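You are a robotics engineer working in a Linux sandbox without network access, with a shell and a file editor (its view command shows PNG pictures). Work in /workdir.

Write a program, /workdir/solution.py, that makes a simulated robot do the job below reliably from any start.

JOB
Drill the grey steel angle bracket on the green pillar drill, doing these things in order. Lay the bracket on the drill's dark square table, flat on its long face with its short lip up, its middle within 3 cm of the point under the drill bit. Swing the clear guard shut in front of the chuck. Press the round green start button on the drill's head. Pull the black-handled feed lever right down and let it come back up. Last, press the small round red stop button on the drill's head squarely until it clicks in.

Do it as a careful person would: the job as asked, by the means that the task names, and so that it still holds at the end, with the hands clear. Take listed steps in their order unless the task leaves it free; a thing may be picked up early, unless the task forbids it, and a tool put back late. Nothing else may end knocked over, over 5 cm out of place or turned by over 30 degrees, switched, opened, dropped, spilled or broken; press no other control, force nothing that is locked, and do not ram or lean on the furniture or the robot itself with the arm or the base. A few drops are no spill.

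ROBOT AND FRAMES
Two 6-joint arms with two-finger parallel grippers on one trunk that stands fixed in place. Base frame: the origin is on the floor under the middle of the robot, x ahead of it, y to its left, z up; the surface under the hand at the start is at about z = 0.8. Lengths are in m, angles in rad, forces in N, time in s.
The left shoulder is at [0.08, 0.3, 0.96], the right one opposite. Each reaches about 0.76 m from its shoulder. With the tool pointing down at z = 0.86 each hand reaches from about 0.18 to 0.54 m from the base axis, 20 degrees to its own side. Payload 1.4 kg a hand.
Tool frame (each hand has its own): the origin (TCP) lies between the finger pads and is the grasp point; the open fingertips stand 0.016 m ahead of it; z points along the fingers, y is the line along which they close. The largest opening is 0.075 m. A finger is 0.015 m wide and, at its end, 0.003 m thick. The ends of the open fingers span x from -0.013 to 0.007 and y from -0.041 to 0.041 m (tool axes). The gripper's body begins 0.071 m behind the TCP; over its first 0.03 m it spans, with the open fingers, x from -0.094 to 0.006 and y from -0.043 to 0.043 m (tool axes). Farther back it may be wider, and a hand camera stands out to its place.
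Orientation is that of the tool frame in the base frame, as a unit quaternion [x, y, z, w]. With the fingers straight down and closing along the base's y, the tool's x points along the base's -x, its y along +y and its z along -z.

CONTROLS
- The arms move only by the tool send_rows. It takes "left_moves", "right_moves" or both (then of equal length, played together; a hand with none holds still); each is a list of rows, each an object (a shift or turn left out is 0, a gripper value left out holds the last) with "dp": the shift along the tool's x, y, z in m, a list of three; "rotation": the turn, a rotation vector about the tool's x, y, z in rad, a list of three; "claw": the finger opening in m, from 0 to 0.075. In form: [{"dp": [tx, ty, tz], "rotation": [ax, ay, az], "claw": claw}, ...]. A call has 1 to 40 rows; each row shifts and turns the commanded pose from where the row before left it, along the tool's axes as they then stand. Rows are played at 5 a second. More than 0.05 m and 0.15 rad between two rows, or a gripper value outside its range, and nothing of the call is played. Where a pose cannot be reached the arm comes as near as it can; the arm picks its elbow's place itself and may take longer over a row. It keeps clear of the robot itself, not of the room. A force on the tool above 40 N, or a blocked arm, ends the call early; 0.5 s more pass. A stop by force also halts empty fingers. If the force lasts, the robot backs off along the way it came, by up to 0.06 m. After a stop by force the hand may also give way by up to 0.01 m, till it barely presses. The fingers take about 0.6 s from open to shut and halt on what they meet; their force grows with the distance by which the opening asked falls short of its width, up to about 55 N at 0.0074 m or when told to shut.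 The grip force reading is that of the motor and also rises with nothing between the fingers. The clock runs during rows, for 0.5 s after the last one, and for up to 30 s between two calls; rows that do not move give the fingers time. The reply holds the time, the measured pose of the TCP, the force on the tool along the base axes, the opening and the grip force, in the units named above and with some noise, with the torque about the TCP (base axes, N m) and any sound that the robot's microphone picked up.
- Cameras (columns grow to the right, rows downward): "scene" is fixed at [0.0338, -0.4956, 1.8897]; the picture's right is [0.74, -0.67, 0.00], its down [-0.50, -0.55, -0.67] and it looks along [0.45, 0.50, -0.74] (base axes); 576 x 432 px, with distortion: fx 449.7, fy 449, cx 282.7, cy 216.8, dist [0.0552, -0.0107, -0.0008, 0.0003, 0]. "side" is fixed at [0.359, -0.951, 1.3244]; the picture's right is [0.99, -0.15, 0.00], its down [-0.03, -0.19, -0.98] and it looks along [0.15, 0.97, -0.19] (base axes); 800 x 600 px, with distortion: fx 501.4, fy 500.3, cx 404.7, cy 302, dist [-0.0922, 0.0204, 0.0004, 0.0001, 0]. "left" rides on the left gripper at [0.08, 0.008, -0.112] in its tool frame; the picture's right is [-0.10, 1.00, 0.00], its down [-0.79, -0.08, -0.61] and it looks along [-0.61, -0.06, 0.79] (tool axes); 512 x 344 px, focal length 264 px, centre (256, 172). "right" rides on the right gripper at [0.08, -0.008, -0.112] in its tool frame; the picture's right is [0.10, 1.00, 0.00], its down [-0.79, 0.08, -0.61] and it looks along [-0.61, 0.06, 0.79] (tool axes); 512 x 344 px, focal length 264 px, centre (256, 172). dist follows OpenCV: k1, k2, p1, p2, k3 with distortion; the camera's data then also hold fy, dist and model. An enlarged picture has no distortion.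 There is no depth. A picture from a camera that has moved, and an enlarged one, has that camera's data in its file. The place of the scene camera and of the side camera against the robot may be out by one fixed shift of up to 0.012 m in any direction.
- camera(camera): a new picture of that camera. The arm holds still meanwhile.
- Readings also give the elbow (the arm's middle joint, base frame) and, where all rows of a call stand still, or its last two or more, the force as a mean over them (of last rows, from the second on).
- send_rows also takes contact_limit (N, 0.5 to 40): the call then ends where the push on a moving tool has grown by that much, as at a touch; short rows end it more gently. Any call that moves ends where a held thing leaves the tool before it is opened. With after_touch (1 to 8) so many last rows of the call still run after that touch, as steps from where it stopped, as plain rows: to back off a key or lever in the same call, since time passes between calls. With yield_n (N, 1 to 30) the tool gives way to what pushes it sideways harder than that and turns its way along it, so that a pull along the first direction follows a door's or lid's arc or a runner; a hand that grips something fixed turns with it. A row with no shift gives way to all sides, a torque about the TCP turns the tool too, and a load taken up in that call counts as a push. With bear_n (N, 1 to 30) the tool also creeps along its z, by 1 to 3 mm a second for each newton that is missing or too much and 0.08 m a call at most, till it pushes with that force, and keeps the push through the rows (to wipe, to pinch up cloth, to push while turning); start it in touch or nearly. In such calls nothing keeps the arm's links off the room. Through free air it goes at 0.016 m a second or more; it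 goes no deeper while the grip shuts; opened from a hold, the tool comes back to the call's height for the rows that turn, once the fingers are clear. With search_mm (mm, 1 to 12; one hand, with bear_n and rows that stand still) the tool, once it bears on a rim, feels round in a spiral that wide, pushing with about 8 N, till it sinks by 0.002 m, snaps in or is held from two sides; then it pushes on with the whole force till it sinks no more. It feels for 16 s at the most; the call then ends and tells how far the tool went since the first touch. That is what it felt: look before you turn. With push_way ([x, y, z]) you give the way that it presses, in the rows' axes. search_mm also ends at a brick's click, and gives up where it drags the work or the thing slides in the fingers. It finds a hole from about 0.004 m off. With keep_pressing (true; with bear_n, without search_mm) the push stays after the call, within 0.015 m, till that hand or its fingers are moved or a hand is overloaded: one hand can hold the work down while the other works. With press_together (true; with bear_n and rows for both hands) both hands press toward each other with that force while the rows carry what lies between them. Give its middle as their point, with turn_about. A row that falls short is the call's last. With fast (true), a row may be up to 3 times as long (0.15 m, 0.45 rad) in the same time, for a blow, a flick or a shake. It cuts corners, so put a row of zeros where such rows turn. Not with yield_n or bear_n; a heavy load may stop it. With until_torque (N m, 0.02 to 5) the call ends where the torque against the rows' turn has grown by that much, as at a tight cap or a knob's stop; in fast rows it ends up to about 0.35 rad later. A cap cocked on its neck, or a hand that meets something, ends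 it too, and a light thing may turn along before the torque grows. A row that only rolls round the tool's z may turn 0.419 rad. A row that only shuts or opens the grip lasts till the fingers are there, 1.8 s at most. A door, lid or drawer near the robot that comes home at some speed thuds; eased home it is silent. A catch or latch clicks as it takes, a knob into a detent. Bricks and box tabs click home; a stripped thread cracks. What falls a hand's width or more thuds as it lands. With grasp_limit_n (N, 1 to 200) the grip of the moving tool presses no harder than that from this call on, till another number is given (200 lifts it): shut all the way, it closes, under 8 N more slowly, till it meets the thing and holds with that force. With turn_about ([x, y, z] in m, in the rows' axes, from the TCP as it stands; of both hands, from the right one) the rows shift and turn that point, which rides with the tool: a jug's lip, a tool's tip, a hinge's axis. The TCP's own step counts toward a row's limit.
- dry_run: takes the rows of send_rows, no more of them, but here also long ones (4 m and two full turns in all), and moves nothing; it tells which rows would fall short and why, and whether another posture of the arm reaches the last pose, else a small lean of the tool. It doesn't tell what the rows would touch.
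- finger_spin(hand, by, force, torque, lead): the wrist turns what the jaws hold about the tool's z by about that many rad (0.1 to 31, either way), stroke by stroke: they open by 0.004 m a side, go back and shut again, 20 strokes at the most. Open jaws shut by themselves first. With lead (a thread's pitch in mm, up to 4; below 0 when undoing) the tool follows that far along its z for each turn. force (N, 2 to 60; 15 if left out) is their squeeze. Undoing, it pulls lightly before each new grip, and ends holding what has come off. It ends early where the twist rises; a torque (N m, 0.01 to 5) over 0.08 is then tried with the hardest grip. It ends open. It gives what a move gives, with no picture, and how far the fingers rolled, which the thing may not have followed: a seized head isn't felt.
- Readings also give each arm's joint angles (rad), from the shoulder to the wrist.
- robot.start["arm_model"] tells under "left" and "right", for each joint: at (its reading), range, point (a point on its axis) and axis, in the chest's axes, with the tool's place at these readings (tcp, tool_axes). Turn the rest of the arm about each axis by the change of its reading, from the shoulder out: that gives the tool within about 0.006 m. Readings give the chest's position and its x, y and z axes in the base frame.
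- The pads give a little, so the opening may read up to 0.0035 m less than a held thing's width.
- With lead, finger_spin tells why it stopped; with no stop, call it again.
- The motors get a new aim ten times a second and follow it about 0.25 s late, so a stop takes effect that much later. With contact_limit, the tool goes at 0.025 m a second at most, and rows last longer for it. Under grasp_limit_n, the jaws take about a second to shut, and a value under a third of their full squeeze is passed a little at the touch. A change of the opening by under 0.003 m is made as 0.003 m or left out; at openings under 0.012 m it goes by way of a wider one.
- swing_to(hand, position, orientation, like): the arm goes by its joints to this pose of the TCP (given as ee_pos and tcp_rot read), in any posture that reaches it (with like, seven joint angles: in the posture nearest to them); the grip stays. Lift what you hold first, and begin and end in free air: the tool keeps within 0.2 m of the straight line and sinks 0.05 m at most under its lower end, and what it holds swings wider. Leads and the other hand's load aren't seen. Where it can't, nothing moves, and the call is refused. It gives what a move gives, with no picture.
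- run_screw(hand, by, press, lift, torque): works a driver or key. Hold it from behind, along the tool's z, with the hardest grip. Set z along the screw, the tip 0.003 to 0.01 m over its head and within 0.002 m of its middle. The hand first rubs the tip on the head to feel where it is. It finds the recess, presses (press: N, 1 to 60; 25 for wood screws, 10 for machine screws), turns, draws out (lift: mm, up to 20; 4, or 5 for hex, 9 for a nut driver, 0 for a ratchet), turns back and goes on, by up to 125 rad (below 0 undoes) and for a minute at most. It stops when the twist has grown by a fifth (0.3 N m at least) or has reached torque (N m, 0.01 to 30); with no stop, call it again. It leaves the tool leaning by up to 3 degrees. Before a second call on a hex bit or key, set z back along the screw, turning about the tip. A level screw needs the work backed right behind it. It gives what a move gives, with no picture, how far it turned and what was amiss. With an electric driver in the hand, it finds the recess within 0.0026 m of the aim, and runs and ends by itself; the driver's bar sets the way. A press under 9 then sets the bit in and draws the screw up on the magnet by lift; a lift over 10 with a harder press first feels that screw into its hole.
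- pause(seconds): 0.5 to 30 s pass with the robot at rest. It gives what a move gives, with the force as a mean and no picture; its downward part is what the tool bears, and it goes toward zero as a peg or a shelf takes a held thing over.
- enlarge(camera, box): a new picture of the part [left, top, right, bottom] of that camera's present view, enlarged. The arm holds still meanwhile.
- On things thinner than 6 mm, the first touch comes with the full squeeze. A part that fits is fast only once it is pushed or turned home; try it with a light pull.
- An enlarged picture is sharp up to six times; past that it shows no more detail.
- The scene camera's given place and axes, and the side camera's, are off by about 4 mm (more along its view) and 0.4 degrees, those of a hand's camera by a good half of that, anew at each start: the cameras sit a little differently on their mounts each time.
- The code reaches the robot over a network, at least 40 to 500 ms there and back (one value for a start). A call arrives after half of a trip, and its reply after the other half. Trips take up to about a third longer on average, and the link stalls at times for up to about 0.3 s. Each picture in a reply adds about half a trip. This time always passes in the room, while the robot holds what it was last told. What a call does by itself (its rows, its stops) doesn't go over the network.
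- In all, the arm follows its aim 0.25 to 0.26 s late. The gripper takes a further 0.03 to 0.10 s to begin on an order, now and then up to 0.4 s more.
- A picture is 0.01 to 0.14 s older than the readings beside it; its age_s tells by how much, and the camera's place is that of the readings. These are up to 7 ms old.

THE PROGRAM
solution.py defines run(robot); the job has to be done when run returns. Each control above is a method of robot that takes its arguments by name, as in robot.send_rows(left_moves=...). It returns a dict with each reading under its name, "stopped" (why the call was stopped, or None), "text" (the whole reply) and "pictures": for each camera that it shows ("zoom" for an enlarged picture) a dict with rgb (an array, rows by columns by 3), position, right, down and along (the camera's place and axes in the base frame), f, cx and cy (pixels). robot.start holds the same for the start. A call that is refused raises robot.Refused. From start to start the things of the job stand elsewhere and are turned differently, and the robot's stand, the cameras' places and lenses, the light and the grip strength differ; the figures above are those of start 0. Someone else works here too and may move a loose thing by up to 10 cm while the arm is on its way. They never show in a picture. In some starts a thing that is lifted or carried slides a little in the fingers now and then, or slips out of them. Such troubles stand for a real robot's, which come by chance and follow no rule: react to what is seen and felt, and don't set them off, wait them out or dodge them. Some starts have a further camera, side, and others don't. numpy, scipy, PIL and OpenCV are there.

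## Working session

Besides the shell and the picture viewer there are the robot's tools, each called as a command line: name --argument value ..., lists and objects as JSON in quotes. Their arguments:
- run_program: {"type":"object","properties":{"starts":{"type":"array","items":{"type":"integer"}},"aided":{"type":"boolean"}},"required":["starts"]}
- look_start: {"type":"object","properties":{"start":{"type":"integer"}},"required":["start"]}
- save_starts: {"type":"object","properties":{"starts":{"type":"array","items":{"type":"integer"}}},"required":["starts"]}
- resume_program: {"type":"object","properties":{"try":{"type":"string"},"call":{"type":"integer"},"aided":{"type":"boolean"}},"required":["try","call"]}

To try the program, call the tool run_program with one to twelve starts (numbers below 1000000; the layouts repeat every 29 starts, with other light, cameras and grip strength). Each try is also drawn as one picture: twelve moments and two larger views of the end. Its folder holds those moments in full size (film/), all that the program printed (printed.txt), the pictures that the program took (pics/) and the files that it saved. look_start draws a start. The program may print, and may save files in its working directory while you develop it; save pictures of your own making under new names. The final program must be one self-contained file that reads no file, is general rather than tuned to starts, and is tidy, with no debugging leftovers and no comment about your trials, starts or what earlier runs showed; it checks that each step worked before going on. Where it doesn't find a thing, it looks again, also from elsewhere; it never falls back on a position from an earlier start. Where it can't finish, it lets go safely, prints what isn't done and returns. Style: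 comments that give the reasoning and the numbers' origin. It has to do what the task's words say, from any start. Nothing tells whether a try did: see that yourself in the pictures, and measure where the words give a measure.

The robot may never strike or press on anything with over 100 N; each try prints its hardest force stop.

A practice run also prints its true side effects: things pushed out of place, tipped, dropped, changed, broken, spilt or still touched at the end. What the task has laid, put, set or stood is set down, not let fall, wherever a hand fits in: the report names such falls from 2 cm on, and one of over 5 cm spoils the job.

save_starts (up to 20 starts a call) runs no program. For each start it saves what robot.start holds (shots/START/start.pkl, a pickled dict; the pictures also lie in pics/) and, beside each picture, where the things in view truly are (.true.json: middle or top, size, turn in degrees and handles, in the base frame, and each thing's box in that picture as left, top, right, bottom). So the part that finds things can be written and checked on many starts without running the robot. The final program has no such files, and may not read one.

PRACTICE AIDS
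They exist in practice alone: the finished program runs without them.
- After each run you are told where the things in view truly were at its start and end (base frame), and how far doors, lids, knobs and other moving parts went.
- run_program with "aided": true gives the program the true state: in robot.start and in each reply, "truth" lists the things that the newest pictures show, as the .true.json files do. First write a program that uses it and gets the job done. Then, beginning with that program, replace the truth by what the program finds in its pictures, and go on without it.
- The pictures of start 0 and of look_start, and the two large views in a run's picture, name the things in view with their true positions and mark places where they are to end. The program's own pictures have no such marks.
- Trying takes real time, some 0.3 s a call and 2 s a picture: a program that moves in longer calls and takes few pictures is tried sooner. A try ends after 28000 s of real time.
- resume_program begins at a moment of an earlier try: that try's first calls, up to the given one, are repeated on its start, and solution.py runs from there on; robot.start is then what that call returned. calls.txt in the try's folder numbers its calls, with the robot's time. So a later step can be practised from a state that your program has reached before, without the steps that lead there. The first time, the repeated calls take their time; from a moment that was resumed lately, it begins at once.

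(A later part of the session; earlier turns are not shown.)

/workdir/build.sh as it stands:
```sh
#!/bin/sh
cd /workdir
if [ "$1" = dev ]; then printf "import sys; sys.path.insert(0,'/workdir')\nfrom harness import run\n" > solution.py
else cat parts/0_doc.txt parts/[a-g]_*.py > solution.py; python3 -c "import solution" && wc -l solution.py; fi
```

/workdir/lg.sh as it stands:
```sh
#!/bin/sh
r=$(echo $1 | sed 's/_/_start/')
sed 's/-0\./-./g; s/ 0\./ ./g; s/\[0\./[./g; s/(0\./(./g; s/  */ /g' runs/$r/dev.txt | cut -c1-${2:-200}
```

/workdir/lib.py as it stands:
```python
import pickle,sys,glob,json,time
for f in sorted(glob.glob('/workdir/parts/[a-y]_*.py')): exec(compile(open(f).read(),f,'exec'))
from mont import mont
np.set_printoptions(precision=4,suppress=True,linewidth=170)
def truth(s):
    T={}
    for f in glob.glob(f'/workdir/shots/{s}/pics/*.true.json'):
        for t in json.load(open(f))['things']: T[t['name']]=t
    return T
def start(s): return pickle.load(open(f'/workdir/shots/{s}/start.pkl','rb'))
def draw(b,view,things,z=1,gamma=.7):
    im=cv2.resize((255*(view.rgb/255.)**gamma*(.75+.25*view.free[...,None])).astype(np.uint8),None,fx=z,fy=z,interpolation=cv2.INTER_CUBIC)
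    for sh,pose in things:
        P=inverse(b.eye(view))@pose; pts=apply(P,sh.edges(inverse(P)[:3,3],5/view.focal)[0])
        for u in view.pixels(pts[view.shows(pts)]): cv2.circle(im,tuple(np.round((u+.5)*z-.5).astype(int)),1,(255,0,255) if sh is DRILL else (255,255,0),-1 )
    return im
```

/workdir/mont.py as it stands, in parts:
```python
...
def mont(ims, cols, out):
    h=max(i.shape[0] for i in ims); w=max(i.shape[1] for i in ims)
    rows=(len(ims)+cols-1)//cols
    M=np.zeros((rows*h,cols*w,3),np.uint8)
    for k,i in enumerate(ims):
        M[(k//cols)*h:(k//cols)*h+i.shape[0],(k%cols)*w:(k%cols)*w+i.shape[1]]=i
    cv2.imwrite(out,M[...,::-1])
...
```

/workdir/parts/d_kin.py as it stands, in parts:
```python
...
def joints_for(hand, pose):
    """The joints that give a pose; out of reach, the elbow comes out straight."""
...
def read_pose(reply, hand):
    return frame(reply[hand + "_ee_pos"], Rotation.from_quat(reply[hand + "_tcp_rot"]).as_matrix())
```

run_program --starts '[87,92,94]'

```text
start 87: the program ran to its end; ended at 551 s after 305 calls; force stops 1, the hardest at 40 N; side effects: none; picture: runs/024_start87/film.png
truly, at the start (base frame, m): engine bracket middle [0.699, -0.256, 0.815], turned 90.0 degrees; drill table top [0.65, 0.05, 0.92], turned -90.0 degrees; chuck guard middle [0.633, 0.167, 1.076], turned to 90.0 degrees (shut 0.0, open 100.0); pillar drill start button middle [0.576, 0.078, 1.25], slid to -0.0 (shut 0.0, open 0.004); drill feed lever middle [0.591, -0.039, 1.305], turned to -0.0 degrees (shut 0.0, open 100.0); pillar drill stop button middle [0.576, 0.022, 1.25], slid to -0.0 (shut 0.0, open 0.004); wire wheel start button middle [0.581, -0.56, 0.86], slid to -0.0 (shut 0.0, open 0.004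); hand tools drawer middle [0.603, -0.15, 0.659], slid to 0.0 (shut 0.0, open 0.359); wire wheel stop button middle [0.581, -0.615, 0.86], slid to -0.0 (shut 0.0, open 0.004); drill chuck middle [0.65, 0.05, 1.069], turned to 0.0 degrees (shut 0.0, open 360.0); pressed parts bin middle [0.67, 0.62, 0.84], turned -90.0 degrees; drill quill middle [0.65, 0.05, 1.143], slid to -0.0 (shut 0.0, open 0.08)
truly, at the end (base frame, m): engine bracket middle [0.644, 0.049, 0.935], turned 90.0 degrees; drill table top [0.65, 0.05, 0.92], turned -90.0 degrees; chuck guard middle [0.614, 0.064, 1.076], turned to -0.0 degrees (shut 0.0, open 100.0); pillar drill start button middle [0.576, 0.078, 1.25], slid to -0.0 (shut 0.0, open 0.004); drill feed lever middle [0.591, -0.039, 1.305], turned to -0.0 degrees (shut 0.0, open 100.0); pillar drill stop button middle [0.576, 0.022, 1.25], slid to -0.0 (shut 0.0, open 0.004); wire wheel start button middle [0.581, -0.56, 0.86], slid to -0.0 (shut 0.0, open 0.004); wire wheel stop button middle [0.581, -0.615, 0.86], slid to -0.0 (shut 0.0, open 0.004)
truly, parts that move: chuck guard turns from 0 (shut) to 100 (open) degrees: 90 at the start, -0 to 90 on the way, -0 at the end; pillar drill start button slides from 0 (shut) to 4 (open) mm: -0 at the start, -0 to 4 on the way, -0 at the end; drill feed lever turns from 0 (shut) to 100 (open) degrees: -0 at the start, -0 to 74.8 on the way, -0 at the end; pillar drill stop button slides from 0 (shut) to 4 (open) mm: -0 at the start, -0 to 3.7 on the way, -0 at the end; wire wheel start button slides from 0 (shut) to 4 (open) mm: -0 at the start, -0 to -0 on the way, -0 at the end; hand tools drawer slides from 0 (shut) to 359 (open) mm: 0 at the start, 0 to 0 on the way, 0 at the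 end; wire wheel stop button slides from 0 (shut) to 4 (open) mm: -0 at the start, -0 to -0 on the way, -0 at the end; drill chuck turns from 0 (shut) to 360 (open) degrees: 0 at the start, 0 to 956012 on the way, 956012 at the end
Trying again: the fingers missed the lip
Trying again: the lever did not come right down
Trying again: the right hand was stopped: stopped in row 7 (right hand): the force on the tool passed its limit at 40 N (the readings are from after the stop); the commanded pose is now the measured one
The bracket is drilled and the drill is stopped.

start 92: the program ran to its end; ended at 267 s after 170 calls; force stops 0; side effects: none; picture: runs/024_start92/film.png
truly, at the start (base frame, m): engine bracket middle [0.607, -0.167, 0.815], turned 90.0 degrees; drill table top [0.65, 0.05, 0.92], turned -90.0 degrees; chuck guard middle [0.633, 0.167, 1.076], turned to 90.0 degrees (shut 0.0, open 100.0); pillar drill start button middle [0.576, 0.078, 1.25], slid to -0.0 (shut 0.0, open 0.004); drill feed lever middle [0.591, -0.039, 1.305], turned to -0.0 degrees (shut 0.0, open 100.0); pillar drill stop button middle [0.576, 0.022, 1.25], slid to -0.0 (shut 0.0, open 0.004); wire wheel start button middle [0.581, -0.56, 0.86], slid to -0.0 (shut 0.0, open 0.004); hand tools drawer middle [0.603, -0.15, 0.659], slid to 0.0 (shut 0.0, open 0.359); wire wheel stop button middle [0.581, -0.615, 0.86], slid to -0.0 (shut 0.0, open 0.004); drill chuck middle [0.65, 0.05, 1.069], turned to 0.0 degrees (shut 0.0, open 360.0); pressed parts bin middle [0.67, 0.62, 0.84], turned -90.0 degrees; drill quill middle [0.65, 0.05, 1.143], slid to -0.0 (shut 0.0, open 0.08)
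truly, at the end (base frame, m): engine bracket middle [0.644, 0.049, 0.935], turned 90.0 degrees; drill table top [0.65, 0.05, 0.92], turned -90.0 degrees; chuck guard middle [0.614, 0.064, 1.076], turned to -0.0 degrees (shut 0.0, open 100.0); pillar drill start button middle [0.576, 0.078, 1.25], slid to -0.0 (shut 0.0, open 0.004); drill feed lever middle [0.591, -0.039, 1.305], turned to -0.0 degrees (shut 0.0, open 100.0); pillar drill stop button middle [0.576, 0.022, 1.25], slid to -0.0 (shut 0.0, open 0.004); wire wheel start button middle [0.581, -0.56, 0.86], slid to -0.0 (shut 0.0, open 0.004); wire wheel stop button middle [0.581, -0.615, 0.86], slid to -0.0 (shut 0.0, open 0.004)
truly, parts that move: chuck guard turns from 0 (shut) to 100 (open) degrees: 90 at the start, -0 to 90 on the way, -0 at the end; pillar drill start button slides from 0 (shut) to 4 (open) mm: -0 at the start, -0 to 4 on the way, -0 at the end; drill feed lever turns from 0 (shut) to 100 (open) degrees: -0 at the start, -0 to 80.2 on the way, -0 at the end; pillar drill stop button slides from 0 (shut) to 4 (open) mm: -0 at the start, -0 to 3.8 on the way, -0 at the end; wire wheel start button slides from 0 (shut) to 4 (open) mm: -0 at the start, -0 to -0 on the way, -0 at the end; hand tools drawer slides from 0 (shut) to 359 (open) mm: 0 at the start, 0 to 0 on the way, 0 at the end; wire wheel stop button slides from 0 (shut) to 4 (open) mm: -0 at the start, -0 to -0 on the way, -0 at the end; drill chuck turns from 0 (shut) to 360 (open) degrees: 0 at the start, 0 to 304154 on the way, 304154 at the end
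The bracket is drilled and the drill is stopped.

start 94: the program ran to its end; ended at 286 s after 175 calls; force stops 0; side effects: none; picture: runs/024_start94/film.png
truly, at the start (base frame, m): engine bracket middle [0.499, -0.345, 0.815], turned 90.0 degrees; drill table top [0.65, -0.05, 0.92], turned -90.0 degrees; chuck guard middle [0.633, 0.067, 1.076], turned to 90.0 degrees (shut 0.0, open 100.0); pillar drill start button middle [0.576, -0.022, 1.25], slid to -0.0 (shut 0.0, open 0.004); drill feed lever middle [0.591, -0.139, 1.305], turned to -0.0 degrees (shut 0.0, open 100.0); pillar drill stop button middle [0.576, -0.078, 1.25], slid to -0.0 (shut 0.0, open 0.004); wire wheel start button middle [0.581, -0.66, 0.86], slid to -0.0 (shut 0.0, open 0.004); wire wheel stop button middle [0.581, -0.715, 0.86], slid to -0.0 (shut 0.0, open 0.004); pressed parts bin middle [0.67, 0.52, 0.84], turned -90.0 degrees
truly, at the end (base frame, m): engine bracket middle [0.642, -0.048, 0.935], turned 91.0 degrees; drill table top [0.65, -0.05, 0.92], turned -90.0 degrees; chuck guard middle [0.614, -0.036, 1.076], turned to 0.0 degrees (shut 0.0, open 100.0); pillar drill start button middle [0.576, -0.022, 1.25], slid to -0.0 (shut 0.0, open 0.004); drill feed lever middle [0.591, -0.139, 1.305], turned to -0.0 degrees (shut 0.0, open 100.0); pillar drill stop button middle [0.576, -0.078, 1.25], slid to -0.0 (shut 0.0, open 0.004); wire wheel start button middle [0.581, -0.66, 0.86], slid to -0.0 (shut 0.0, open 0.004)
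truly, parts that move: chuck guard turns from 0 (shut) to 100 (open) degrees: 90 at the start, 0 to 90 on the way, 0 at the end; pillar drill start button slides from 0 (shut) to 4 (open) mm: -0 at the start, -0 to 4 on the way, -0 at the end; drill feed lever turns from 0 (shut) to 100 (open) degrees: -0 at the start, -0 to 80.1 on the way, -0 at the end; pillar drill stop button slides from 0 (shut) to 4 (open) mm: -0 at the start, -0 to 4 on the way, -0 at the end; wire wheel start button slides from 0 (shut) to 4 (open) mm: -0 at the start, -0 to -0 on the way, -0 at the end; wire wheel stop button slides from 0 (shut) to 4 (open) mm: -0 at the start, -0 to -0 on the way, -0 at the end; drill chuck turns from 0 (shut) to 360 (open) degrees: 0 at the start, 0 to 250659 on the way, 250659 at the end; drill quill slides from 0 (shut) to 80 (open) mm: -0 at the start, -0 to 64.1 on the way, -0 at the end
Trying again: the left hand was stopped: stopped in row 2 (left hand): the held thing left the tool; the commanded pose is now the measured one
The bracket is drilled and the drill is stopped.
```

```bash
cd /workdir && ls runs/024_start87; sed -n 150,300p runs/024_start87/calls.txt | cut -c1-170
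```

```text
calls.txt
film
film.png
pics
printed.txt
solution.py
150 302.6 s send_rows
151 303.7 s send_rows
152 304.7 s send_rows
153 305.8 s send_rows
154 306.8 s send_rows
155 307.9 s send_rows
156 309.4 s send_rows
157 311.0 s send_rows
158 312.6 s send_rows
159 315.3 s send_rows
160 317.6 s send_rows
161 320.0 s send_rows
162 322.4 s send_rows
163 324.8 s send_rows
164 327.3 s send_rows
165 329.8 s send_rows
166 331.6 s send_rows
167 332.7 s send_rows
168 333.8 s send_rows
169 334.8 s send_rows
170 335.8 s send_rows
171 337.0 s send_rows
172 338.1 s send_rows
173 339.1 s send_rows
174 340.8 s send_rows
175 342.3 s send_rows
176 344.0 s send_rows
177 346.2 s send_rows
178 347.5 s swing_to
179 348.7 s send_rows
180 350.8 s send_rows
181 352.2 s send_rows
182 353.9 s send_rows
183 354.2 s camera
184 356.7 s send_rows
185 357.0 s camera
186 358.9 s send_rows
187 360.4 s send_rows
188 361.9 s send_rows
189 363.3 s send_rows
190 364.8 s send_rows
191 366.2 s send_rows
192 367.7 s send_rows
193 372.2 s send_rows
194 373.3 s send_rows
195 374.4 s send_rows
196 375.4 s send_rows
197 376.5 s send_rows
198 377.6 s send_rows
199 379.1 s send_rows
200 380.1 s send_rows
201 381.7 s send_rows
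202 382.7 s send_rows
203 384.3 s send_rows
204 385.4 s send_rows
205 386.4 s send_rows
206 387.5 s send_rows
207 388.5 s send_rows
208 389.6 s send_rows
209 390.6 s send_rows
210 391.7 s send_rows
211 392.7 s send_rows
212 394.8 s send_rows
213 397.3 s send_rows
214 399.7 s send_rows
215 402.1 s send_rows
216 404.6 s send_rows
217 407.2 s send_rows
218 410.1 s send_rows
219 411.3 s send_rows
220 412.4 s send_rows
221 413.7 s send_rows
222 414.8 s send_rows
223 415.8 s send_rows
224 416.9 s send_rows
225 418.5 s send_rows
226 419.5 s send_rows
227 421.1 s send_rows
228 422.6 s send_rows
229 424.1 s send_rows
230 426.4 s send_rows
231 427.6 s send_rows
232 429.6 s send_rows
233 430.7 s swing_to
234 432.0 s send_rows
235 434.1 s send_rows
236 434.4 s camera
237 436.9 s send_rows
238 437.3 s camera
239 439.2 s send_rows
240 440.7 s send_rows
241 442.2 s send_rows
242 443.6 s send_rows
243 445.1 s send_rows
244 446.5 s send_rows
245 448.1 s send_rows
246 452.6 s send_rows
247 454.0 s send_rows
248 455.0 s send_rows
249 456.1 s send_rows
250 457.7 s send_rows
251 458.7 s send_rows
252 459.8 s send_rows
253 461.4 s send_rows
254 462.5 s send_rows
255 464.0 s send_rows
256 465.6 s send_rows
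257 466.6 s send_rows
258 467.7 s send_rows
259 468.8 s send_rows
260 469.9 s send_rows
261 470.9 s send_rows
262 472.0 s send_rows
263 473.2 s send_rows
264 474.8 s send_rows
265 477.3 s send_rows
266 479.7 s send_rows
267 482.0 s send_rows
268 484.6 s send_rows
269 487.2 s send_rows
270 489.8 s send_rows
271 492.3 s send_rows
272 493.6 s send_rows
273 494.6 s send_rows
274 495.7 s send_rows
275 496.8 s send_rows
276 497.9 s send_rows
277 499.0 s send_rows
278 500.5 s send_rows
279 501.7 s send_rows
280 503.4 s send_rows
281 504.9 s send_rows
282 506.4 s send_rows
283 508.6 s send_rows
284 509.8 s swing_to
285 511.6 s send_rows
286 512.0 s camera
287 514.0 s send_rows
288 518.9 s send_rows
289 523.8 s send_rows
290 524.2 s camera
291 526.4 s send_rows
292 528.3 s send_rows
293 528.7 s camera
294 530.7 s send_rows
295 532.4 s send_rows
296 533.6 s send_rows
297 534.9 s send_rows
298 536.2 s send_rows
299 538.0 s send_rows
300 539.5 s send_rows
```

View /workdir/runs/024_start87/film.png

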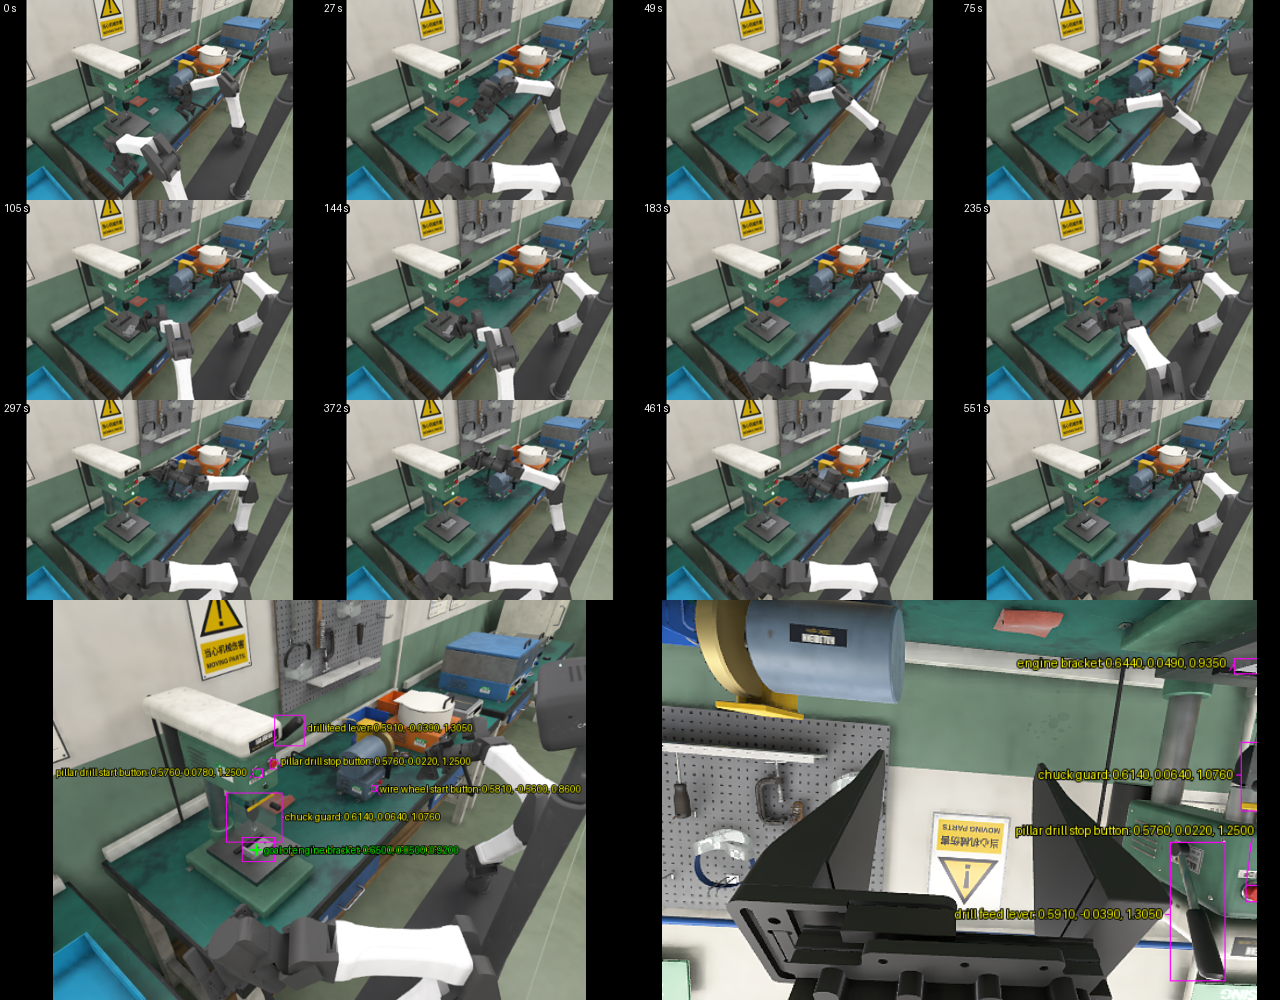

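```bash
cd /workdir && ./build.sh dev
```

```text
(no output)
```

run_program --starts '[87]' --aided true

```text
start 87: the program ran to its end; ended at 326 s after 176 calls; force stops 0; side effects: none; picture: runs/025_start87/film.png
truly, at the start (base frame, m): engine bracket middle [0.699, -0.256, 0.815], turned 90.0 degrees; drill table top [0.65, 0.05, 0.92], turned -90.0 degrees; chuck guard middle [0.633, 0.167, 1.076], turned to 90.0 degrees (shut 0.0, open 100.0); pillar drill start button middle [0.576, 0.078, 1.25], slid to -0.0 (shut 0.0, open 0.004); drill feed lever middle [0.591, -0.039, 1.305], turned to -0.0 degrees (shut 0.0, open 100.0); pillar drill stop button middle [0.576, 0.022, 1.25], slid to -0.0 (shut 0.0, open 0.004); wire wheel start button middle [0.581, -0.56, 0.86], slid to -0.0 (shut 0.0, open 0.004); hand tools drawer middle [0.603, -0.15, 0.659], slid to 0.0 (shut 0.0, open 0.359); wire wheel stop button middle [0.581, -0.615, 0.86], slid to -0.0 (shut 0.0, open 0.004); drill chuck middle [0.65, 0.05, 1.069], turned to 0.0 degrees (shut 0.0, open 360.0); pressed parts bin middle [0.67, 0.62, 0.84], turned -90.0 degrees; drill quill middle [0.65, 0.05, 1.143], slid to -0.0 (shut 0.0, open 0.08)
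truly, at the end (base frame, m): engine bracket middle [0.643, 0.049, 0.935], turned 90.0 degrees; drill table top [0.65, 0.05, 0.92], turned -90.0 degrees; chuck guard middle [0.614, 0.064, 1.076], turned to -0.0 degrees (shut 0.0, open 100.0); pillar drill start button middle [0.576, 0.078, 1.25], slid to -0.0 (shut 0.0, open 0.004); drill feed lever middle [0.591, -0.039, 1.305], turned to -0.0 degrees (shut 0.0, open 100.0); pillar drill stop button middle [0.576, 0.022, 1.25], slid to -0.0 (shut 0.0, open 0.004); wire wheel start button middle [0.581, -0.56, 0.86], slid to -0.0 (shut 0.0, open 0.004); wire wheel stop button middle [0.581, -0.615, 0.86], slid to -0.0 (shut 0.0, open 0.004)
truly, parts that move: chuck guard turns from 0 (shut) to 100 (open) degrees: 90 at the start, -0 to 90 on the way, -0 at the end; pillar drill start button slides from 0 (shut) to 4 (open) mm: -0 at the start, -0 to 4 on the way, -0 at the end; drill feed lever turns from 0 (shut) to 100 (open) degrees: -0 at the start, -0 to 80.1 on the way, -0 at the end; pillar drill stop button slides from 0 (shut) to 4 (open) mm: -0 at the start, -0 to 4 on the way, -0 at the end; wire wheel start button slides from 0 (shut) to 4 (open) mm: -0 at the start, -0 to -0 on the way, -0 at the end; hand tools drawer slides from 0 (shut) to 359 (open) mm: 0 at the start, 0 to 0 on the way, 0 at the end; wire wheel stop button slides from 0 (shut) to 4 (open) mm: -0 at the start, -0 to -0 on the way, -0 at the end; drill chuck turns from 0 (shut) to 360 (open) degrees: 0 at the start, 0 to 347977 on the way, 347977 at the end
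The bracket is drilled and the drill is stopped.
calls 177 t 325.8 cpu 17
```

```bash
cd /workdir && ./lg.sh 025_87 420
```

```text
#6 t18 find_bracket 
#6 t18 finish 
 gauge #7 scene q0.95 [. . .] [. . .]
 spot True [.92, .92, .92] (.050 -.307 -.120 y-0) true (.049 -.306 -.120 y0 t0)
 gauge #9 right q0.99 [ . -2.5 .6] [-6. 6. -9.]
 gauge #11 right q0.84 [ . .1 -.1] [ 1. -1. .]
 spot True [.99, .81] (.049 -.306 -.119 y0) true (.049 -.306 -.120 y0 t0)
#11 t32 carry ('right', 0, 50) (-.058 -.035 .000 y20)
 place [.99] (.049 -.306 -.119 y0) true (.049 -.306 -.120 y0 t0)
 gauge #27 right q0.95 [-.4 .2 -.1] [ 1. 2. -1.]
 grip [.98] (-.100 -.049 .070 y20) [ .4 -.7 20.2] moved [-.1 .2 .2] [2. . 2.] true (-.100 -.049 .069 y20 t1)
#32 t69 set_down 
 creep r #36 [2.6 1.4 2. ] [-.1 -.7 .1] trim [. 1.2 .8 2.2 .1 .1]
 gauge #43 left q0.98 [ .2 -3.4 1.6] [-9. -9. -7.]
 gauge #45 left q0.89 [-. . .2] [ 3. -1. .]
 spot True [.88, .78] (-.057 -.035 .001 y19) true (-.056 -.035 .000 y19 t0)
#45 t96 carry ('left', 0, 74) (-.008 .000 .000 y0)
 place [.94] (-.057 -.035 .000 y19) true (-.056 -.035 .000 y19 t0)
#63 t126 set_down 
#69 t137 find_bracket 
 gauge #72 right q0.91 [ .4 -.4 .1] [-3. -2. -1.]
 spot True [.98, .91] (-.007 -.001 .000 y0) true (-.007 -.001 .000 y0 t0)
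#72 t149 shut_guard 
 gauge #76 left q0.89 [ .2 -.2 .1] [-1. -1. -1.]
 guard True 90 true 90.0
 ! 90 ['heard: click']
 gauge #94 left q0.77 [-. -. .1] [ . . -.]
 guard True 0 true -.0
#94 t193 switch 
 gauge #97 left q0.87 [-. -.2 -.1] [ 2. -. -3.]
 panel left False
 gauge #100 left q0.86 [.2 . .1] [ . -3. -.]
 ! 105 ['heard: click']
 push l [2. . .] [-2.2 -.8 -.1] [.1 .3 .4] F [-9.1, 2.5, -4.9]
 gauge #110 left q0.85 [-.5 -.1 -. ] [ . 2. -.]
 panel left True
#110 t216 pull_lever 
 gauge #114 right q0.82 [-. -.1 .2] [ . -1. -4.]
 lever up True -.0
 gauge #116 right q0.87 [-.1 .2 .1] [ . 2. -1.]
 lev 4/4:2 8/8:2 12/12:3 17/16:3 21/20:3 25/25:3 29/28:4 33/33:4 37/37:4 42/41:5 48/47:5 52/51:5 55/54:5 59/58:5 63/62:6 67/65:6 71/70:7 75/74:7 79/77:7 82/80:8 83/80:8 83/80:10 83/80:12 72/70:3 66/63:3 59/56:2 53/50:2 46/42:2 39/34:2 32/27:2
 ! 155 ['stopped in row 1 (right hand): the held thing left the tool; the commanded pose is now the measured one']
 gauge #160 right q0.90 [ .2 -. -.1] [-. -1. -.]
 lever up True -.0
#160 t291 switch 
 gauge #164 left q0.91 [-.1 -.2 . ] [ 1. -1. .]
 panel left True
 gauge #167 left q0.88 [ . -.1 . ] [-. . 2.]
 ! 170 ['heard: click']
 push l [2. . .] [-.8 .5 .6] [-.1 .2 .2] F [-9.0, 3.9, -5.0]
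 gauge #175 left q0.85 [ .3 -. .1] [ . -2. -2.]
 panel left False
#175 t320 finish 
PRINT The bracket is drilled and the drill is stopped.
calls 177 t 325.8 cpu 17
```

```bash
cd /workdir && ls runs/024_start87/pics | grep png | tr '\n' ' '; cat mont.py; grep -n camera runs/024_start87/calls.txt | tr '\n' ';'; grep -n "camera" runs/025_start87/calls.txt | tr '\n' ';'
```

```text
000_left.png 000_right.png 000_scene.png 000_side.png 009_zoom.png 013_right.png 016_right.png 018_right.png 034_right.png 054_left.png 057_left.png 059_left.png 075_right.png 079_left.png 082_left.png 109_right.png 114_left.png 136_left.png 139_left.png 142_left.png 155_left.png 160_right.png 162_right.png 218_right.png 220_right.png 274_right.png 277_right.png 327_right.png 332_left.png 335_left.png 347_left.png import pickle, sys, numpy as np, cv2
def mont(ims, cols, out):
    h=max(i.shape[0] for i in ims); w=max(i.shape[1] for i in ims)
    rows=(len(ims)+cols-1)//cols
    M=np.zeros((rows*h,cols*w,3),np.uint8)
    for k,i in enumerate(ims):
        M[(k//cols)*h:(k//cols)*h+i.shape[0],(k%cols)*w:(k%cols)*w+i.shape[1]]=i
    cv2.imwrite(out,M[...,::-1])
if __name__=='__main__':
    cam=sys.argv[1]; cols=int(sys.argv[2]); out=sys.argv[3]
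    ims=[]
    for s in sys.argv[4:]:
        im=pickle.load(open(f'shots/{s}/start.pkl','rb'))['pictures'][cam]['rgb'].copy()
        cv2.putText(im,s,(5,20),0,0.7,(255,255,0),2); ims.append(im)
    mont(ims,cols,out)
9:9 26.9 s camera;11:11 32.1 s camera;13:13 34.4 s camera;25:25 57.4 s camera;41:41 90.5 s camera;43:43 93.9 s camera;45:45 98.7 s camera;57:57 125.4 s camera;60:60 139.4 s camera;62:62 144.2 s camera;85:85 189.4 s camera;89:89 202.0 s camera;108:108 235.4 s camera;111:111 239.6 s camera;114:114 243.7 s camera;126:126 261.2 s camera;130:130 273.8 s camera;132:132 276.6 s camera;183:183 354.2 s camera;185:185 357.0 s camera;236:236 434.4 s camera;238:238 437.3 s camera;286:286 512.0 s camera;290:290 524.2 s camera;293:293 528.7 s camera;304:304 545.0 s camera;9:9 27.0 s camera;11:11 32.4 s camera;13:13 34.9 s camera;27:27 60.5 s camera;43:43 92.7 s camera;45:45 95.8 s camera;47:47 100.7 s camera;72:72 149.0 s camera;76:76 161.6 s camera;94:94 193.4 s camera;97:97 197.7 s camera;100:100 201.9 s camera;110:110 216.9 s camera;114:114 229.2 s camera;116:116 231.9 s camera;160:160 291.6 s camera;164:164 303.7 s camera;167:167 308.0 s camera;175:175 320.4 s camera;
```

```bash
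cd /workdir && cat > vp.py <<'EOF'
import sys,cv2,numpy as np,glob
from mont import mont
run=sys.argv[1].replace('_','_start'); ims=[]
for n in sys.argv[3:]:
    f=glob.glob(f'runs/{run}/pics/{int(n):03d}_*.png')[0]; im=cv2.imread(f)[...,::-1]
    if 'left' in f or 'right' in f: im=im[::-1,::-1]
    im=np.ascontiguousarray((255*(im/255.)**.7).astype(np.uint8)); im=cv2.resize(im,(512,344)); cv2.putText(im,f.split('/')[-1],(5,18),0,.6,(255,255,0),2); ims.append(im)
mont(ims,int(sys.argv[2]),'v/a.png')
EOF
python3 vp.py 024_87 3 57 59 75 160 162 218 220 277 327; cat runs/024_start87/pics/162_right.json | head -50 | tr -d ' \n'
```

```text
{"position":[0.3922,-0.0884,1.2282],"right":[-0.1729,0.9776,-0.1199],"down":[-0.7115,-0.0398,0.7016],"along":[0.6812,0.2066,0.7024],"f":264.1,"cx":256.0,"cy":172.0,"age_s":0.107}
```

View /workdir/v/a.png

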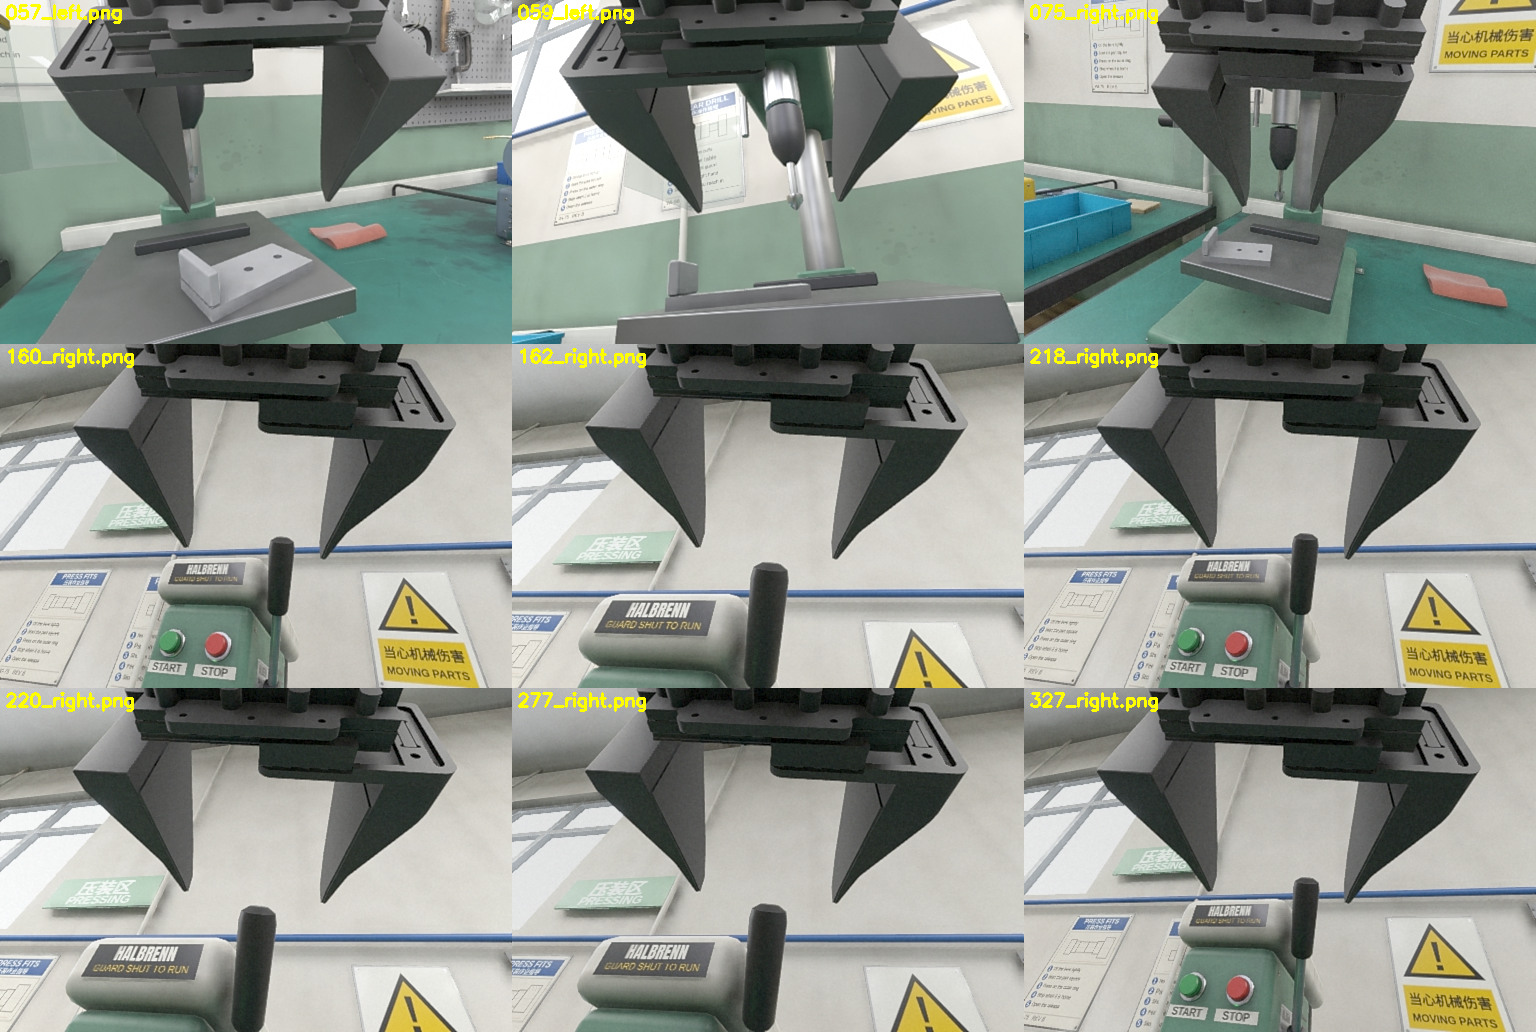

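```bash
cd /workdir && cat > solution.py <<'EOF'
import numpy as np
def run(robot):
    s=robot.start
    print({k:v for k,v in s.items() if k.startswith('right')})
    for cam,box in (('scene',None),('side',None),('right',None)):
        r=robot.camera(camera=cam)
    print([(t['name'],t.get('now'),t.get('centre')) for t in r['truth']])
    robot.enlarge(camera='side',box=[380,180,700,420])
    robot.enlarge(camera='scene',box=[120,60,400,270])
EOF
```

```text
(no output)
```

resume_program --try "024_start87" --call 164 --aided true

```text
start 87: the program ran to its end; ended at 330 s after 5 calls; force stops 0; side effects: drill feed is still touched; picture: runs/026_start87/film.png
truly, at the start (base frame, m): engine bracket middle [0.699, -0.256, 0.815], turned 90.0 degrees; drill table top [0.65, 0.05, 0.92], turned -90.0 degrees; chuck guard middle [0.633, 0.167, 1.076], turned to 90.0 degrees (shut 0.0, open 100.0); pillar drill start button middle [0.576, 0.078, 1.25], slid to -0.0 (shut 0.0, open 0.004); drill feed lever middle [0.591, -0.039, 1.305], turned to -0.0 degrees (shut 0.0, open 100.0); pillar drill stop button middle [0.576, 0.022, 1.25], slid to -0.0 (shut 0.0, open 0.004); wire wheel start button middle [0.581, -0.56, 0.86], slid to -0.0 (shut 0.0, open 0.004); hand tools drawer middle [0.603, -0.15, 0.659], slid to 0.0 (shut 0.0, open 0.359); wire wheel stop button middle [0.581, -0.615, 0.86], slid to -0.0 (shut 0.0, open 0.004); drill chuck middle [0.65, 0.05, 1.069], turned to 0.0 degrees (shut 0.0, open 360.0); pressed parts bin middle [0.67, 0.62, 0.84], turned -90.0 degrees; drill quill middle [0.65, 0.05, 1.143], slid to -0.0 (shut 0.0, open 0.08)
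truly, at the end (base frame, m): engine bracket middle [0.644, 0.049, 0.935], turned 90.0 degrees; drill table top [0.65, 0.05, 0.92], turned -90.0 degrees; chuck guard middle [0.614, 0.064, 1.076], turned to -0.0 degrees (shut 0.0, open 100.0); pillar drill start button middle [0.576, 0.078, 1.25], slid to -0.0 (shut 0.0, open 0.004); drill feed lever middle [0.566, -0.039, 1.167], turned to 74.2 degrees (shut 0.0, open 100.0); pillar drill stop button middle [0.576, 0.022, 1.25], slid to -0.0 (shut 0.0, open 0.004); drill quill middle [0.65, 0.05, 1.083], slid to 0.0593 (shut 0.0, open 0.08); drill chuck middle [0.65, 0.05, 1.01], turned to 256833.2 degrees (shut 0.0, open 360.0)
truly, parts that move: chuck guard turns from 0 (shut) to 100 (open) degrees: 90 at the start, -0 to 90 on the way, -0 at the end; pillar drill start button slides from 0 (shut) to 4 (open) mm: -0 at the start, -0 to 4 on the way, -0 at the end; drill feed lever turns from 0 (shut) to 100 (open) degrees: -0 at the start, -0 to 74.8 on the way, 74.2 at the end; pillar drill stop button slides from 0 (shut) to 4 (open) mm: -0 at the start, -0 to -0 on the way, -0 at the end; wire wheel start button slides from 0 (shut) to 4 (open) mm: -0 at the start, -0 to -0 on the way, -0 at the end; hand tools drawer slides from 0 (shut) to 359 (open) mm: 0 at the start, 0 to 0 on the way, 0 at the end; wire wheel stop button slides from 0 (shut) to 4 (open) mm: -0 at the start, -0 to -0 on the way, -0 at the end; drill chuck turns from 0 (shut) to 360 (open) degrees: 0 at the start, 0 to 256833 on the way, 256833 at the end
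{'right_ee_pos': [0.5348, -0.0458, 1.1201], 'right_tcp_rot': [-0.063, 0.552, 0.082, 0.827], 'right_force': [-7.6, -2.3, -0.6], 'right_torque': [0.34, -0.17, 0.11], 'right_gripper_width': 0.0296, 'right_grip_force': 43.5, 'right_joint angles': [0.618, 0.321, 0.0, 2.096, -1.269, 1.944, -0.178], 'right_elbow': [0.1439, -0.2402, 1.2108], "right joints allow a turn about the tool's z of": [2.094, -1.745]}
[('engine bracket', None, [0.644, 0.049, 0.935]), ('drill table', None, None), ('chuck guard', -0.0, [0.614, 0.064, 1.076]), ('pillar drill start button', -0.0, [0.576, 0.078, 1.25]), ('drill feed lever', 74.2, [0.566, -0.039, 1.167]), ('pillar drill stop button', -0.0, [0.576, 0.022, 1.25]), ('drill quill', 0.0593, [0.65, 0.05, 1.083]), ('drill chuck', 252149.1, [0.65, 0.05, 1.01])]
```

```bash
cd /workdir && ls runs/026_start87/pics; python3 - <<'EOF'
import cv2,glob,numpy as np
from mont import mont
fs=sorted(glob.glob('/workdir/runs/026_start87/pics/*.png'))[-3:]
ims=[cv2.resize((255*(cv2.imread(f)[...,::-1]/255.)**.7).astype(np.uint8),(640,480)) for f in fs]
mont(ims,3,'/workdir/v/a.png')
EOF
```

```text
199_scene.json
199_scene.png
200_side.json
200_side.png
201_right.json
201_right.png
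202_zoom.json
202_zoom.png
203_zoom.json
203_zoom.png
```

View /workdir/v/a.png

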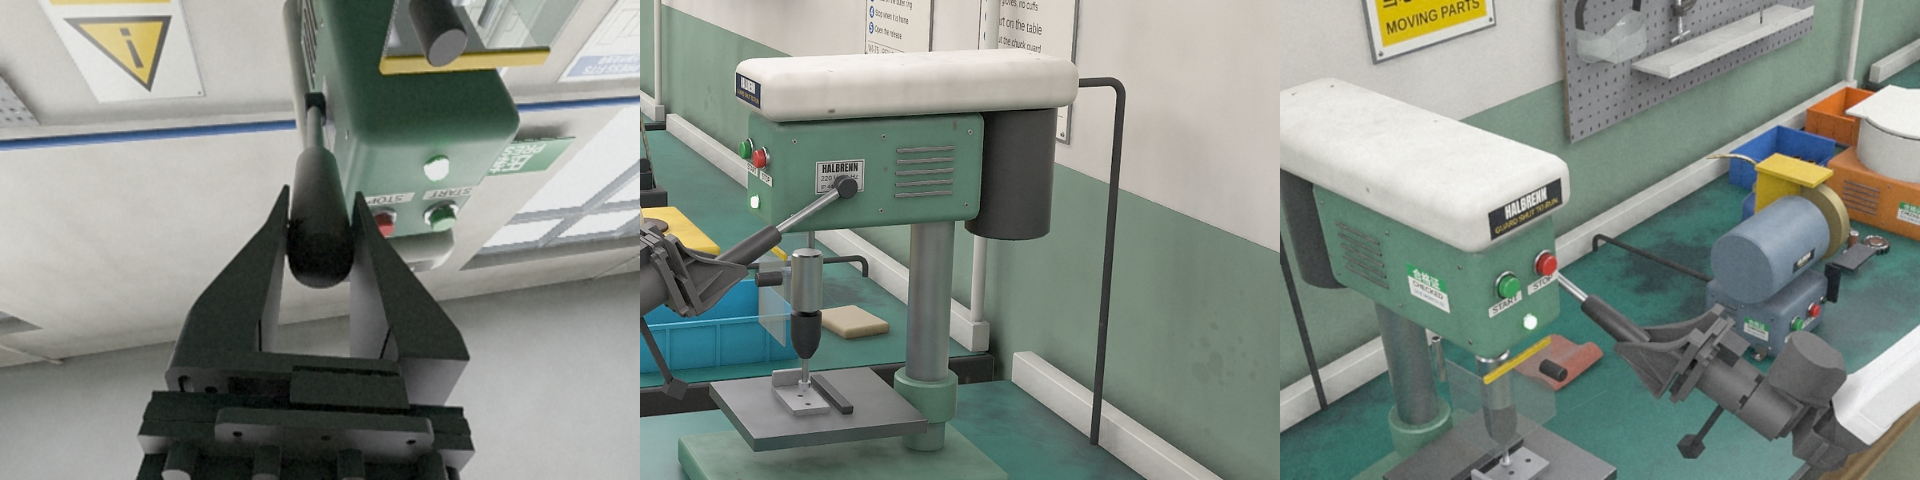

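```bash
cd /workdir && cat cl.py cq.py; python3 cl.py 025_start87 right 138 150; python3 cq.py 025_start87 right 138-150
```

```text
import sys,pickle
from lib import *
L=pickle.load(open('runs/%s_start%s/calls.pkl'%tuple(sys.argv[1].split('_')),'rb')); h=sys.argv[2]
for i in range(int(sys.argv[3]),min(int(sys.argv[4])+1,len(L))):
    n,k,o=L[i]; m=k.get(h+'_moves'); 
    if n=='send_rows' and m is None: continue
    if n in('camera','enlarge'): print(i,n); continue
    T=read_pose(o,h); q=joints_for(h,T)
    print(i,n[:4],len(m or []),[r['claw'] for r in m or [] if 'claw' in r] or '',k.get('grasp_limit_n',''),T[:3,3].round(4),q.round(2),'w%.4f g%.0f'%(o[h+'_gripper_width'],o[h+'_grip_force']),o[h+'_force'],(o['stopped'] or '')[:60])
import sys,pickle
from lib import *
L=pickle.load(open('runs/%s_start%s/calls.pkl'%tuple(sys.argv[1].split('_')),'rb')); h=sys.argv[2]
C=read_pose(L[0][2],h)
for i,(n,k,o) in enumerate(L):
    m=k.get(h+'_moves')
    if n=='swing_to' and k['hand']==h: C=frame(k['position'],Rotation.from_quat(k['orientation']).as_matrix())
    if not m: continue
    lo=9
    for r in m: C=C@frame(r.get('dp',(0,0,0)),turn(r.get('rotation',(0,0,0)))); lo=min(lo,joints_for(h,C)[2])
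    if o['stopped']: C=read_pose(o,h)
    if any(int(a.split('-')[0])<=i<=int(a.split('-')[-1]) for a in sys.argv[3:]):
        T=read_pose(o,h); print(i,len(m),'cmd',joints_for(h,C).round(2),'lo %.2f'%lo,'q-cmd',(joints_for(h,T)-joints_for(h,C)).round(3),((T-C)[:3,3]*1000).round(),'R' if 'out of reach' in o['text'] else '')Traceback (most recent call last):
  File "/workdir/cl.py", line 3, in <module>
    L=pickle.load(open('runs/%s_start%s/calls.pkl'%tuple(sys.argv[1].split('_')),'rb')); h=sys.argv[2]
                  ~~~~^^^^^^^^^^^^^^^^^^^^^^^^^^^^^^^^^^^^^^^^^^^^^^^^^^^^^^^^^^^^^^^^
FileNotFoundError: [Errno 2] No such file or directory: 'runs/025_startstart87/calls.pkl'
Traceback (most recent call last):
  File "/workdir/cq.py", line 3, in <module>
    L=pickle.load(open('runs/%s_start%s/calls.pkl'%tuple(sys.argv[1].split('_')),'rb')); h=sys.argv[2]
                  ~~~~^^^^^^^^^^^^^^^^^^^^^^^^^^^^^^^^^^^^^^^^^^^^^^^^^^^^^^^^^^^^^^^^
FileNotFoundError: [Errno 2] No such file or directory: 'runs/025_startstart87/calls.pkl'
```

```bash
cd /workdir && python3 cl.py 025_87 right 139 157; python3 cq.py 025_87 right 139-150; python3 - <<'EOF'
from lib import *
print(joints_for('right',read_pose({'right_ee_pos': [0.5348, -0.0458, 1.1201], 'right_tcp_rot': [-0.063, 0.552, 0.082, 0.827]},'right')))
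EOF
```

```text
139 send 1  17.697796288144232 [ 0.5156 -0.0471  1.1587] [ 0.65  0.15  2.06 -0.99 -0.42 -0.18] w0.0303 g14 [-2.2, 0.4, 7.1] 
140 send 1  18.567486132310123 [ 0.5187 -0.0473  1.1484] [ 0.65  0.19  2.08 -1.07 -0.42 -0.18] w0.0301 g16 [-0.3, 2.2, 9.4] 
141 send 1  20.14209792394167 [ 0.5234 -0.0476  1.1353] [ 0.64  0.22  2.09 -1.1  -0.42 -0.18] w0.0299 g16 [-2.3, 0.3, 6.4] 
142 send 1  20.662869916790882 [ 0.5291 -0.0478  1.1233] [ 0.63  0.26  2.1  -1.17 -0.4  -0.18] w0.0299 g17 [-2.2, 3.2, 6.3] 
143 send 1  45 [ 0.5338 -0.0474  1.1145] [ 0.63  0.31  2.1  -1.23 -0.4  -0.19] w0.0298 g43 [-6.3, 2.7, 6.9] 
144 send 1  45 [ 0.5389 -0.0479  1.1067] [ 0.62  0.34  2.1  -1.27 -0.39 -0.2 ] w0.0298 g43 [-8.3, 1.2, 7.4] 
145 send 1  45 [ 0.5405 -0.0474  1.1042] [ 0.61  0.36  2.1  -1.29 -0.39 -0.2 ] w0.0298 g43 [-16.2, -1.3, 5.3] 
146 send 1  45 [ 0.5412 -0.0474  1.1036] [ 0.61  0.37  2.09 -1.32 -0.39 -0.2 ] w0.0298 g43 [-16.5, -3.0, 7.3] 
147 send 1  45 [ 0.5415 -0.0475  1.1031] [ 0.61  0.38  2.09 -1.32 -0.39 -0.2 ] w0.0298 g42 [-20.1, -2.9, 7.5] 
148 send 4  14 [ 0.5257 -0.047   1.1335] [ 0.63  0.26  2.1  -1.2  -0.4  -0.17] w0.0301 g18 [-1.6, 1.9, 1.5] 
149 send 1  14 [ 0.5186 -0.0471  1.1514] [ 0.64  0.19  2.08 -1.08 -0.41 -0.16] w0.0301 g16 [-1.1, 1.0, 2.0] 
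150 send 1  14 [ 0.5129 -0.0462  1.1708] [ 0.66  0.13  2.04 -0.95 -0.43 -0.16] w0.0303 g18 [2.7, 2.4, 2.3] 
151 send 1  14 [ 0.5107 -0.0469  1.1896] [ 0.66  0.09  1.97 -0.81 -0.44 -0.16] w0.0303 g17 [3.2, 2.1, -0.8] 
152 send 1  14 [ 0.5099 -0.0457  1.2104] [ 0.67  0.06  1.88 -0.66 -0.45 -0.15] w0.0301 g16 [-0.1, 0.2, 0.4] 
153 send 1  14 [ 0.513  -0.0472  1.2318] [ 0.66  0.06  1.76 -0.49 -0.46 -0.15] w0.0298 g14 [-1.2, -1.0, 0.2] 
154 send 1  14 [ 0.5179 -0.0483  1.2532] [ 0.65  0.08  1.63 -0.35 -0.45 -0.14] w0.0292 g11 [-0.9, 0.0, 0.4] 
155 send 1  14 [ 0.5251 -0.048   1.2745] [ 0.64  0.12  1.47 -0.19 -0.43 -0.12] w0.0022 g0 [0.5, 0.6, 0.3] stopped in row 1 (right hand): the held thing left the tool;
156 send 2 [0.075] 200 [ 0.5251 -0.0478  1.2745] [ 0.64  0.12  1.47 -0.19 -0.43 -0.12] w0.0748 g0 [0.3, -0.4, -0.7] 
157 send 7   [ 0.4512 -0.06    1.256 ] [ 0.75 -0.14  1.79 -0.26 -0.54 -0.14] w0.0748 g0 [3.0, 2.8, 3.7] 
139 1 cmd [ 0.65  0.19  2.09 -0.86 -0.46 -0.18] lo 2.09 q-cmd [ 0.005 -0.039 -0.034 -0.133  0.032 -0.001] [-6.  4. 65.] 
140 1 cmd [ 0.64  0.23  2.11 -0.92 -0.45 -0.18] lo 2.11 q-cmd [ 0.009 -0.042 -0.033 -0.147  0.028 -0.   ] [-7.  6. 69.] 
141 1 cmd [ 0.63  0.27  2.13 -0.96 -0.44 -0.18] lo 2.13 q-cmd [ 0.01  -0.046 -0.033 -0.14   0.028  0.003] [-7.  7. 70.] 
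142 1 cmd [ 0.62  0.31  2.13 -1.03 -0.43 -0.19] lo 2.13 q-cmd [ 0.013 -0.05  -0.03  -0.137  0.029  0.002] [-8.  8. 70.] 
143 1 cmd [ 0.6   0.36  2.13 -1.09 -0.42 -0.19] lo 2.13 q-cmd [ 0.022 -0.056 -0.027 -0.143  0.019 -0.007] [-11.  10.  73.] 
144 1 cmd [ 0.59  0.4   2.12 -1.1  -0.42 -0.18] lo 2.12 q-cmd [ 0.022 -0.057 -0.022 -0.166  0.029 -0.018] [-11.  11.  77.] 
145 1 cmd [ 0.58  0.43  2.11 -1.11 -0.41 -0.18] lo 2.11 q-cmd [ 0.032 -0.073 -0.014 -0.183  0.028 -0.022] [-16.  14.  86.] 
146 1 cmd [ 0.58  0.45  2.11 -1.09 -0.42 -0.18] lo 2.11 q-cmd [ 0.037 -0.08  -0.015 -0.226  0.03  -0.023] [-17.  17. 100.] 
147 1 cmd [ 0.57  0.47  2.11 -1.06 -0.42 -0.18] lo 2.11 q-cmd [ 0.041 -0.089 -0.019 -0.261  0.035 -0.022] [-17.  21. 114.] 
148 4 cmd [ 0.63  0.28  2.11 -1.1  -0.42 -0.18] lo 2.11 q-cmd [ 0.008 -0.023 -0.011 -0.096  0.018  0.012] [-7.  4. 39.] 
149 1 cmd [ 0.64  0.2   2.09 -0.99 -0.44 -0.18] lo 2.09 q-cmd [ 0.001 -0.013 -0.013 -0.093  0.023  0.02 ] [-4.  2. 34.] 
150 1 cmd [ 0.66  0.13  2.05 -0.86 -0.45 -0.18] lo 2.05 q-cmd [-0.    -0.007 -0.011 -0.089  0.02   0.019] [-3.  2. 29.] 
[ 0.6178  0.3201  2.0973 -1.2695 -0.373  -0.1774]
```

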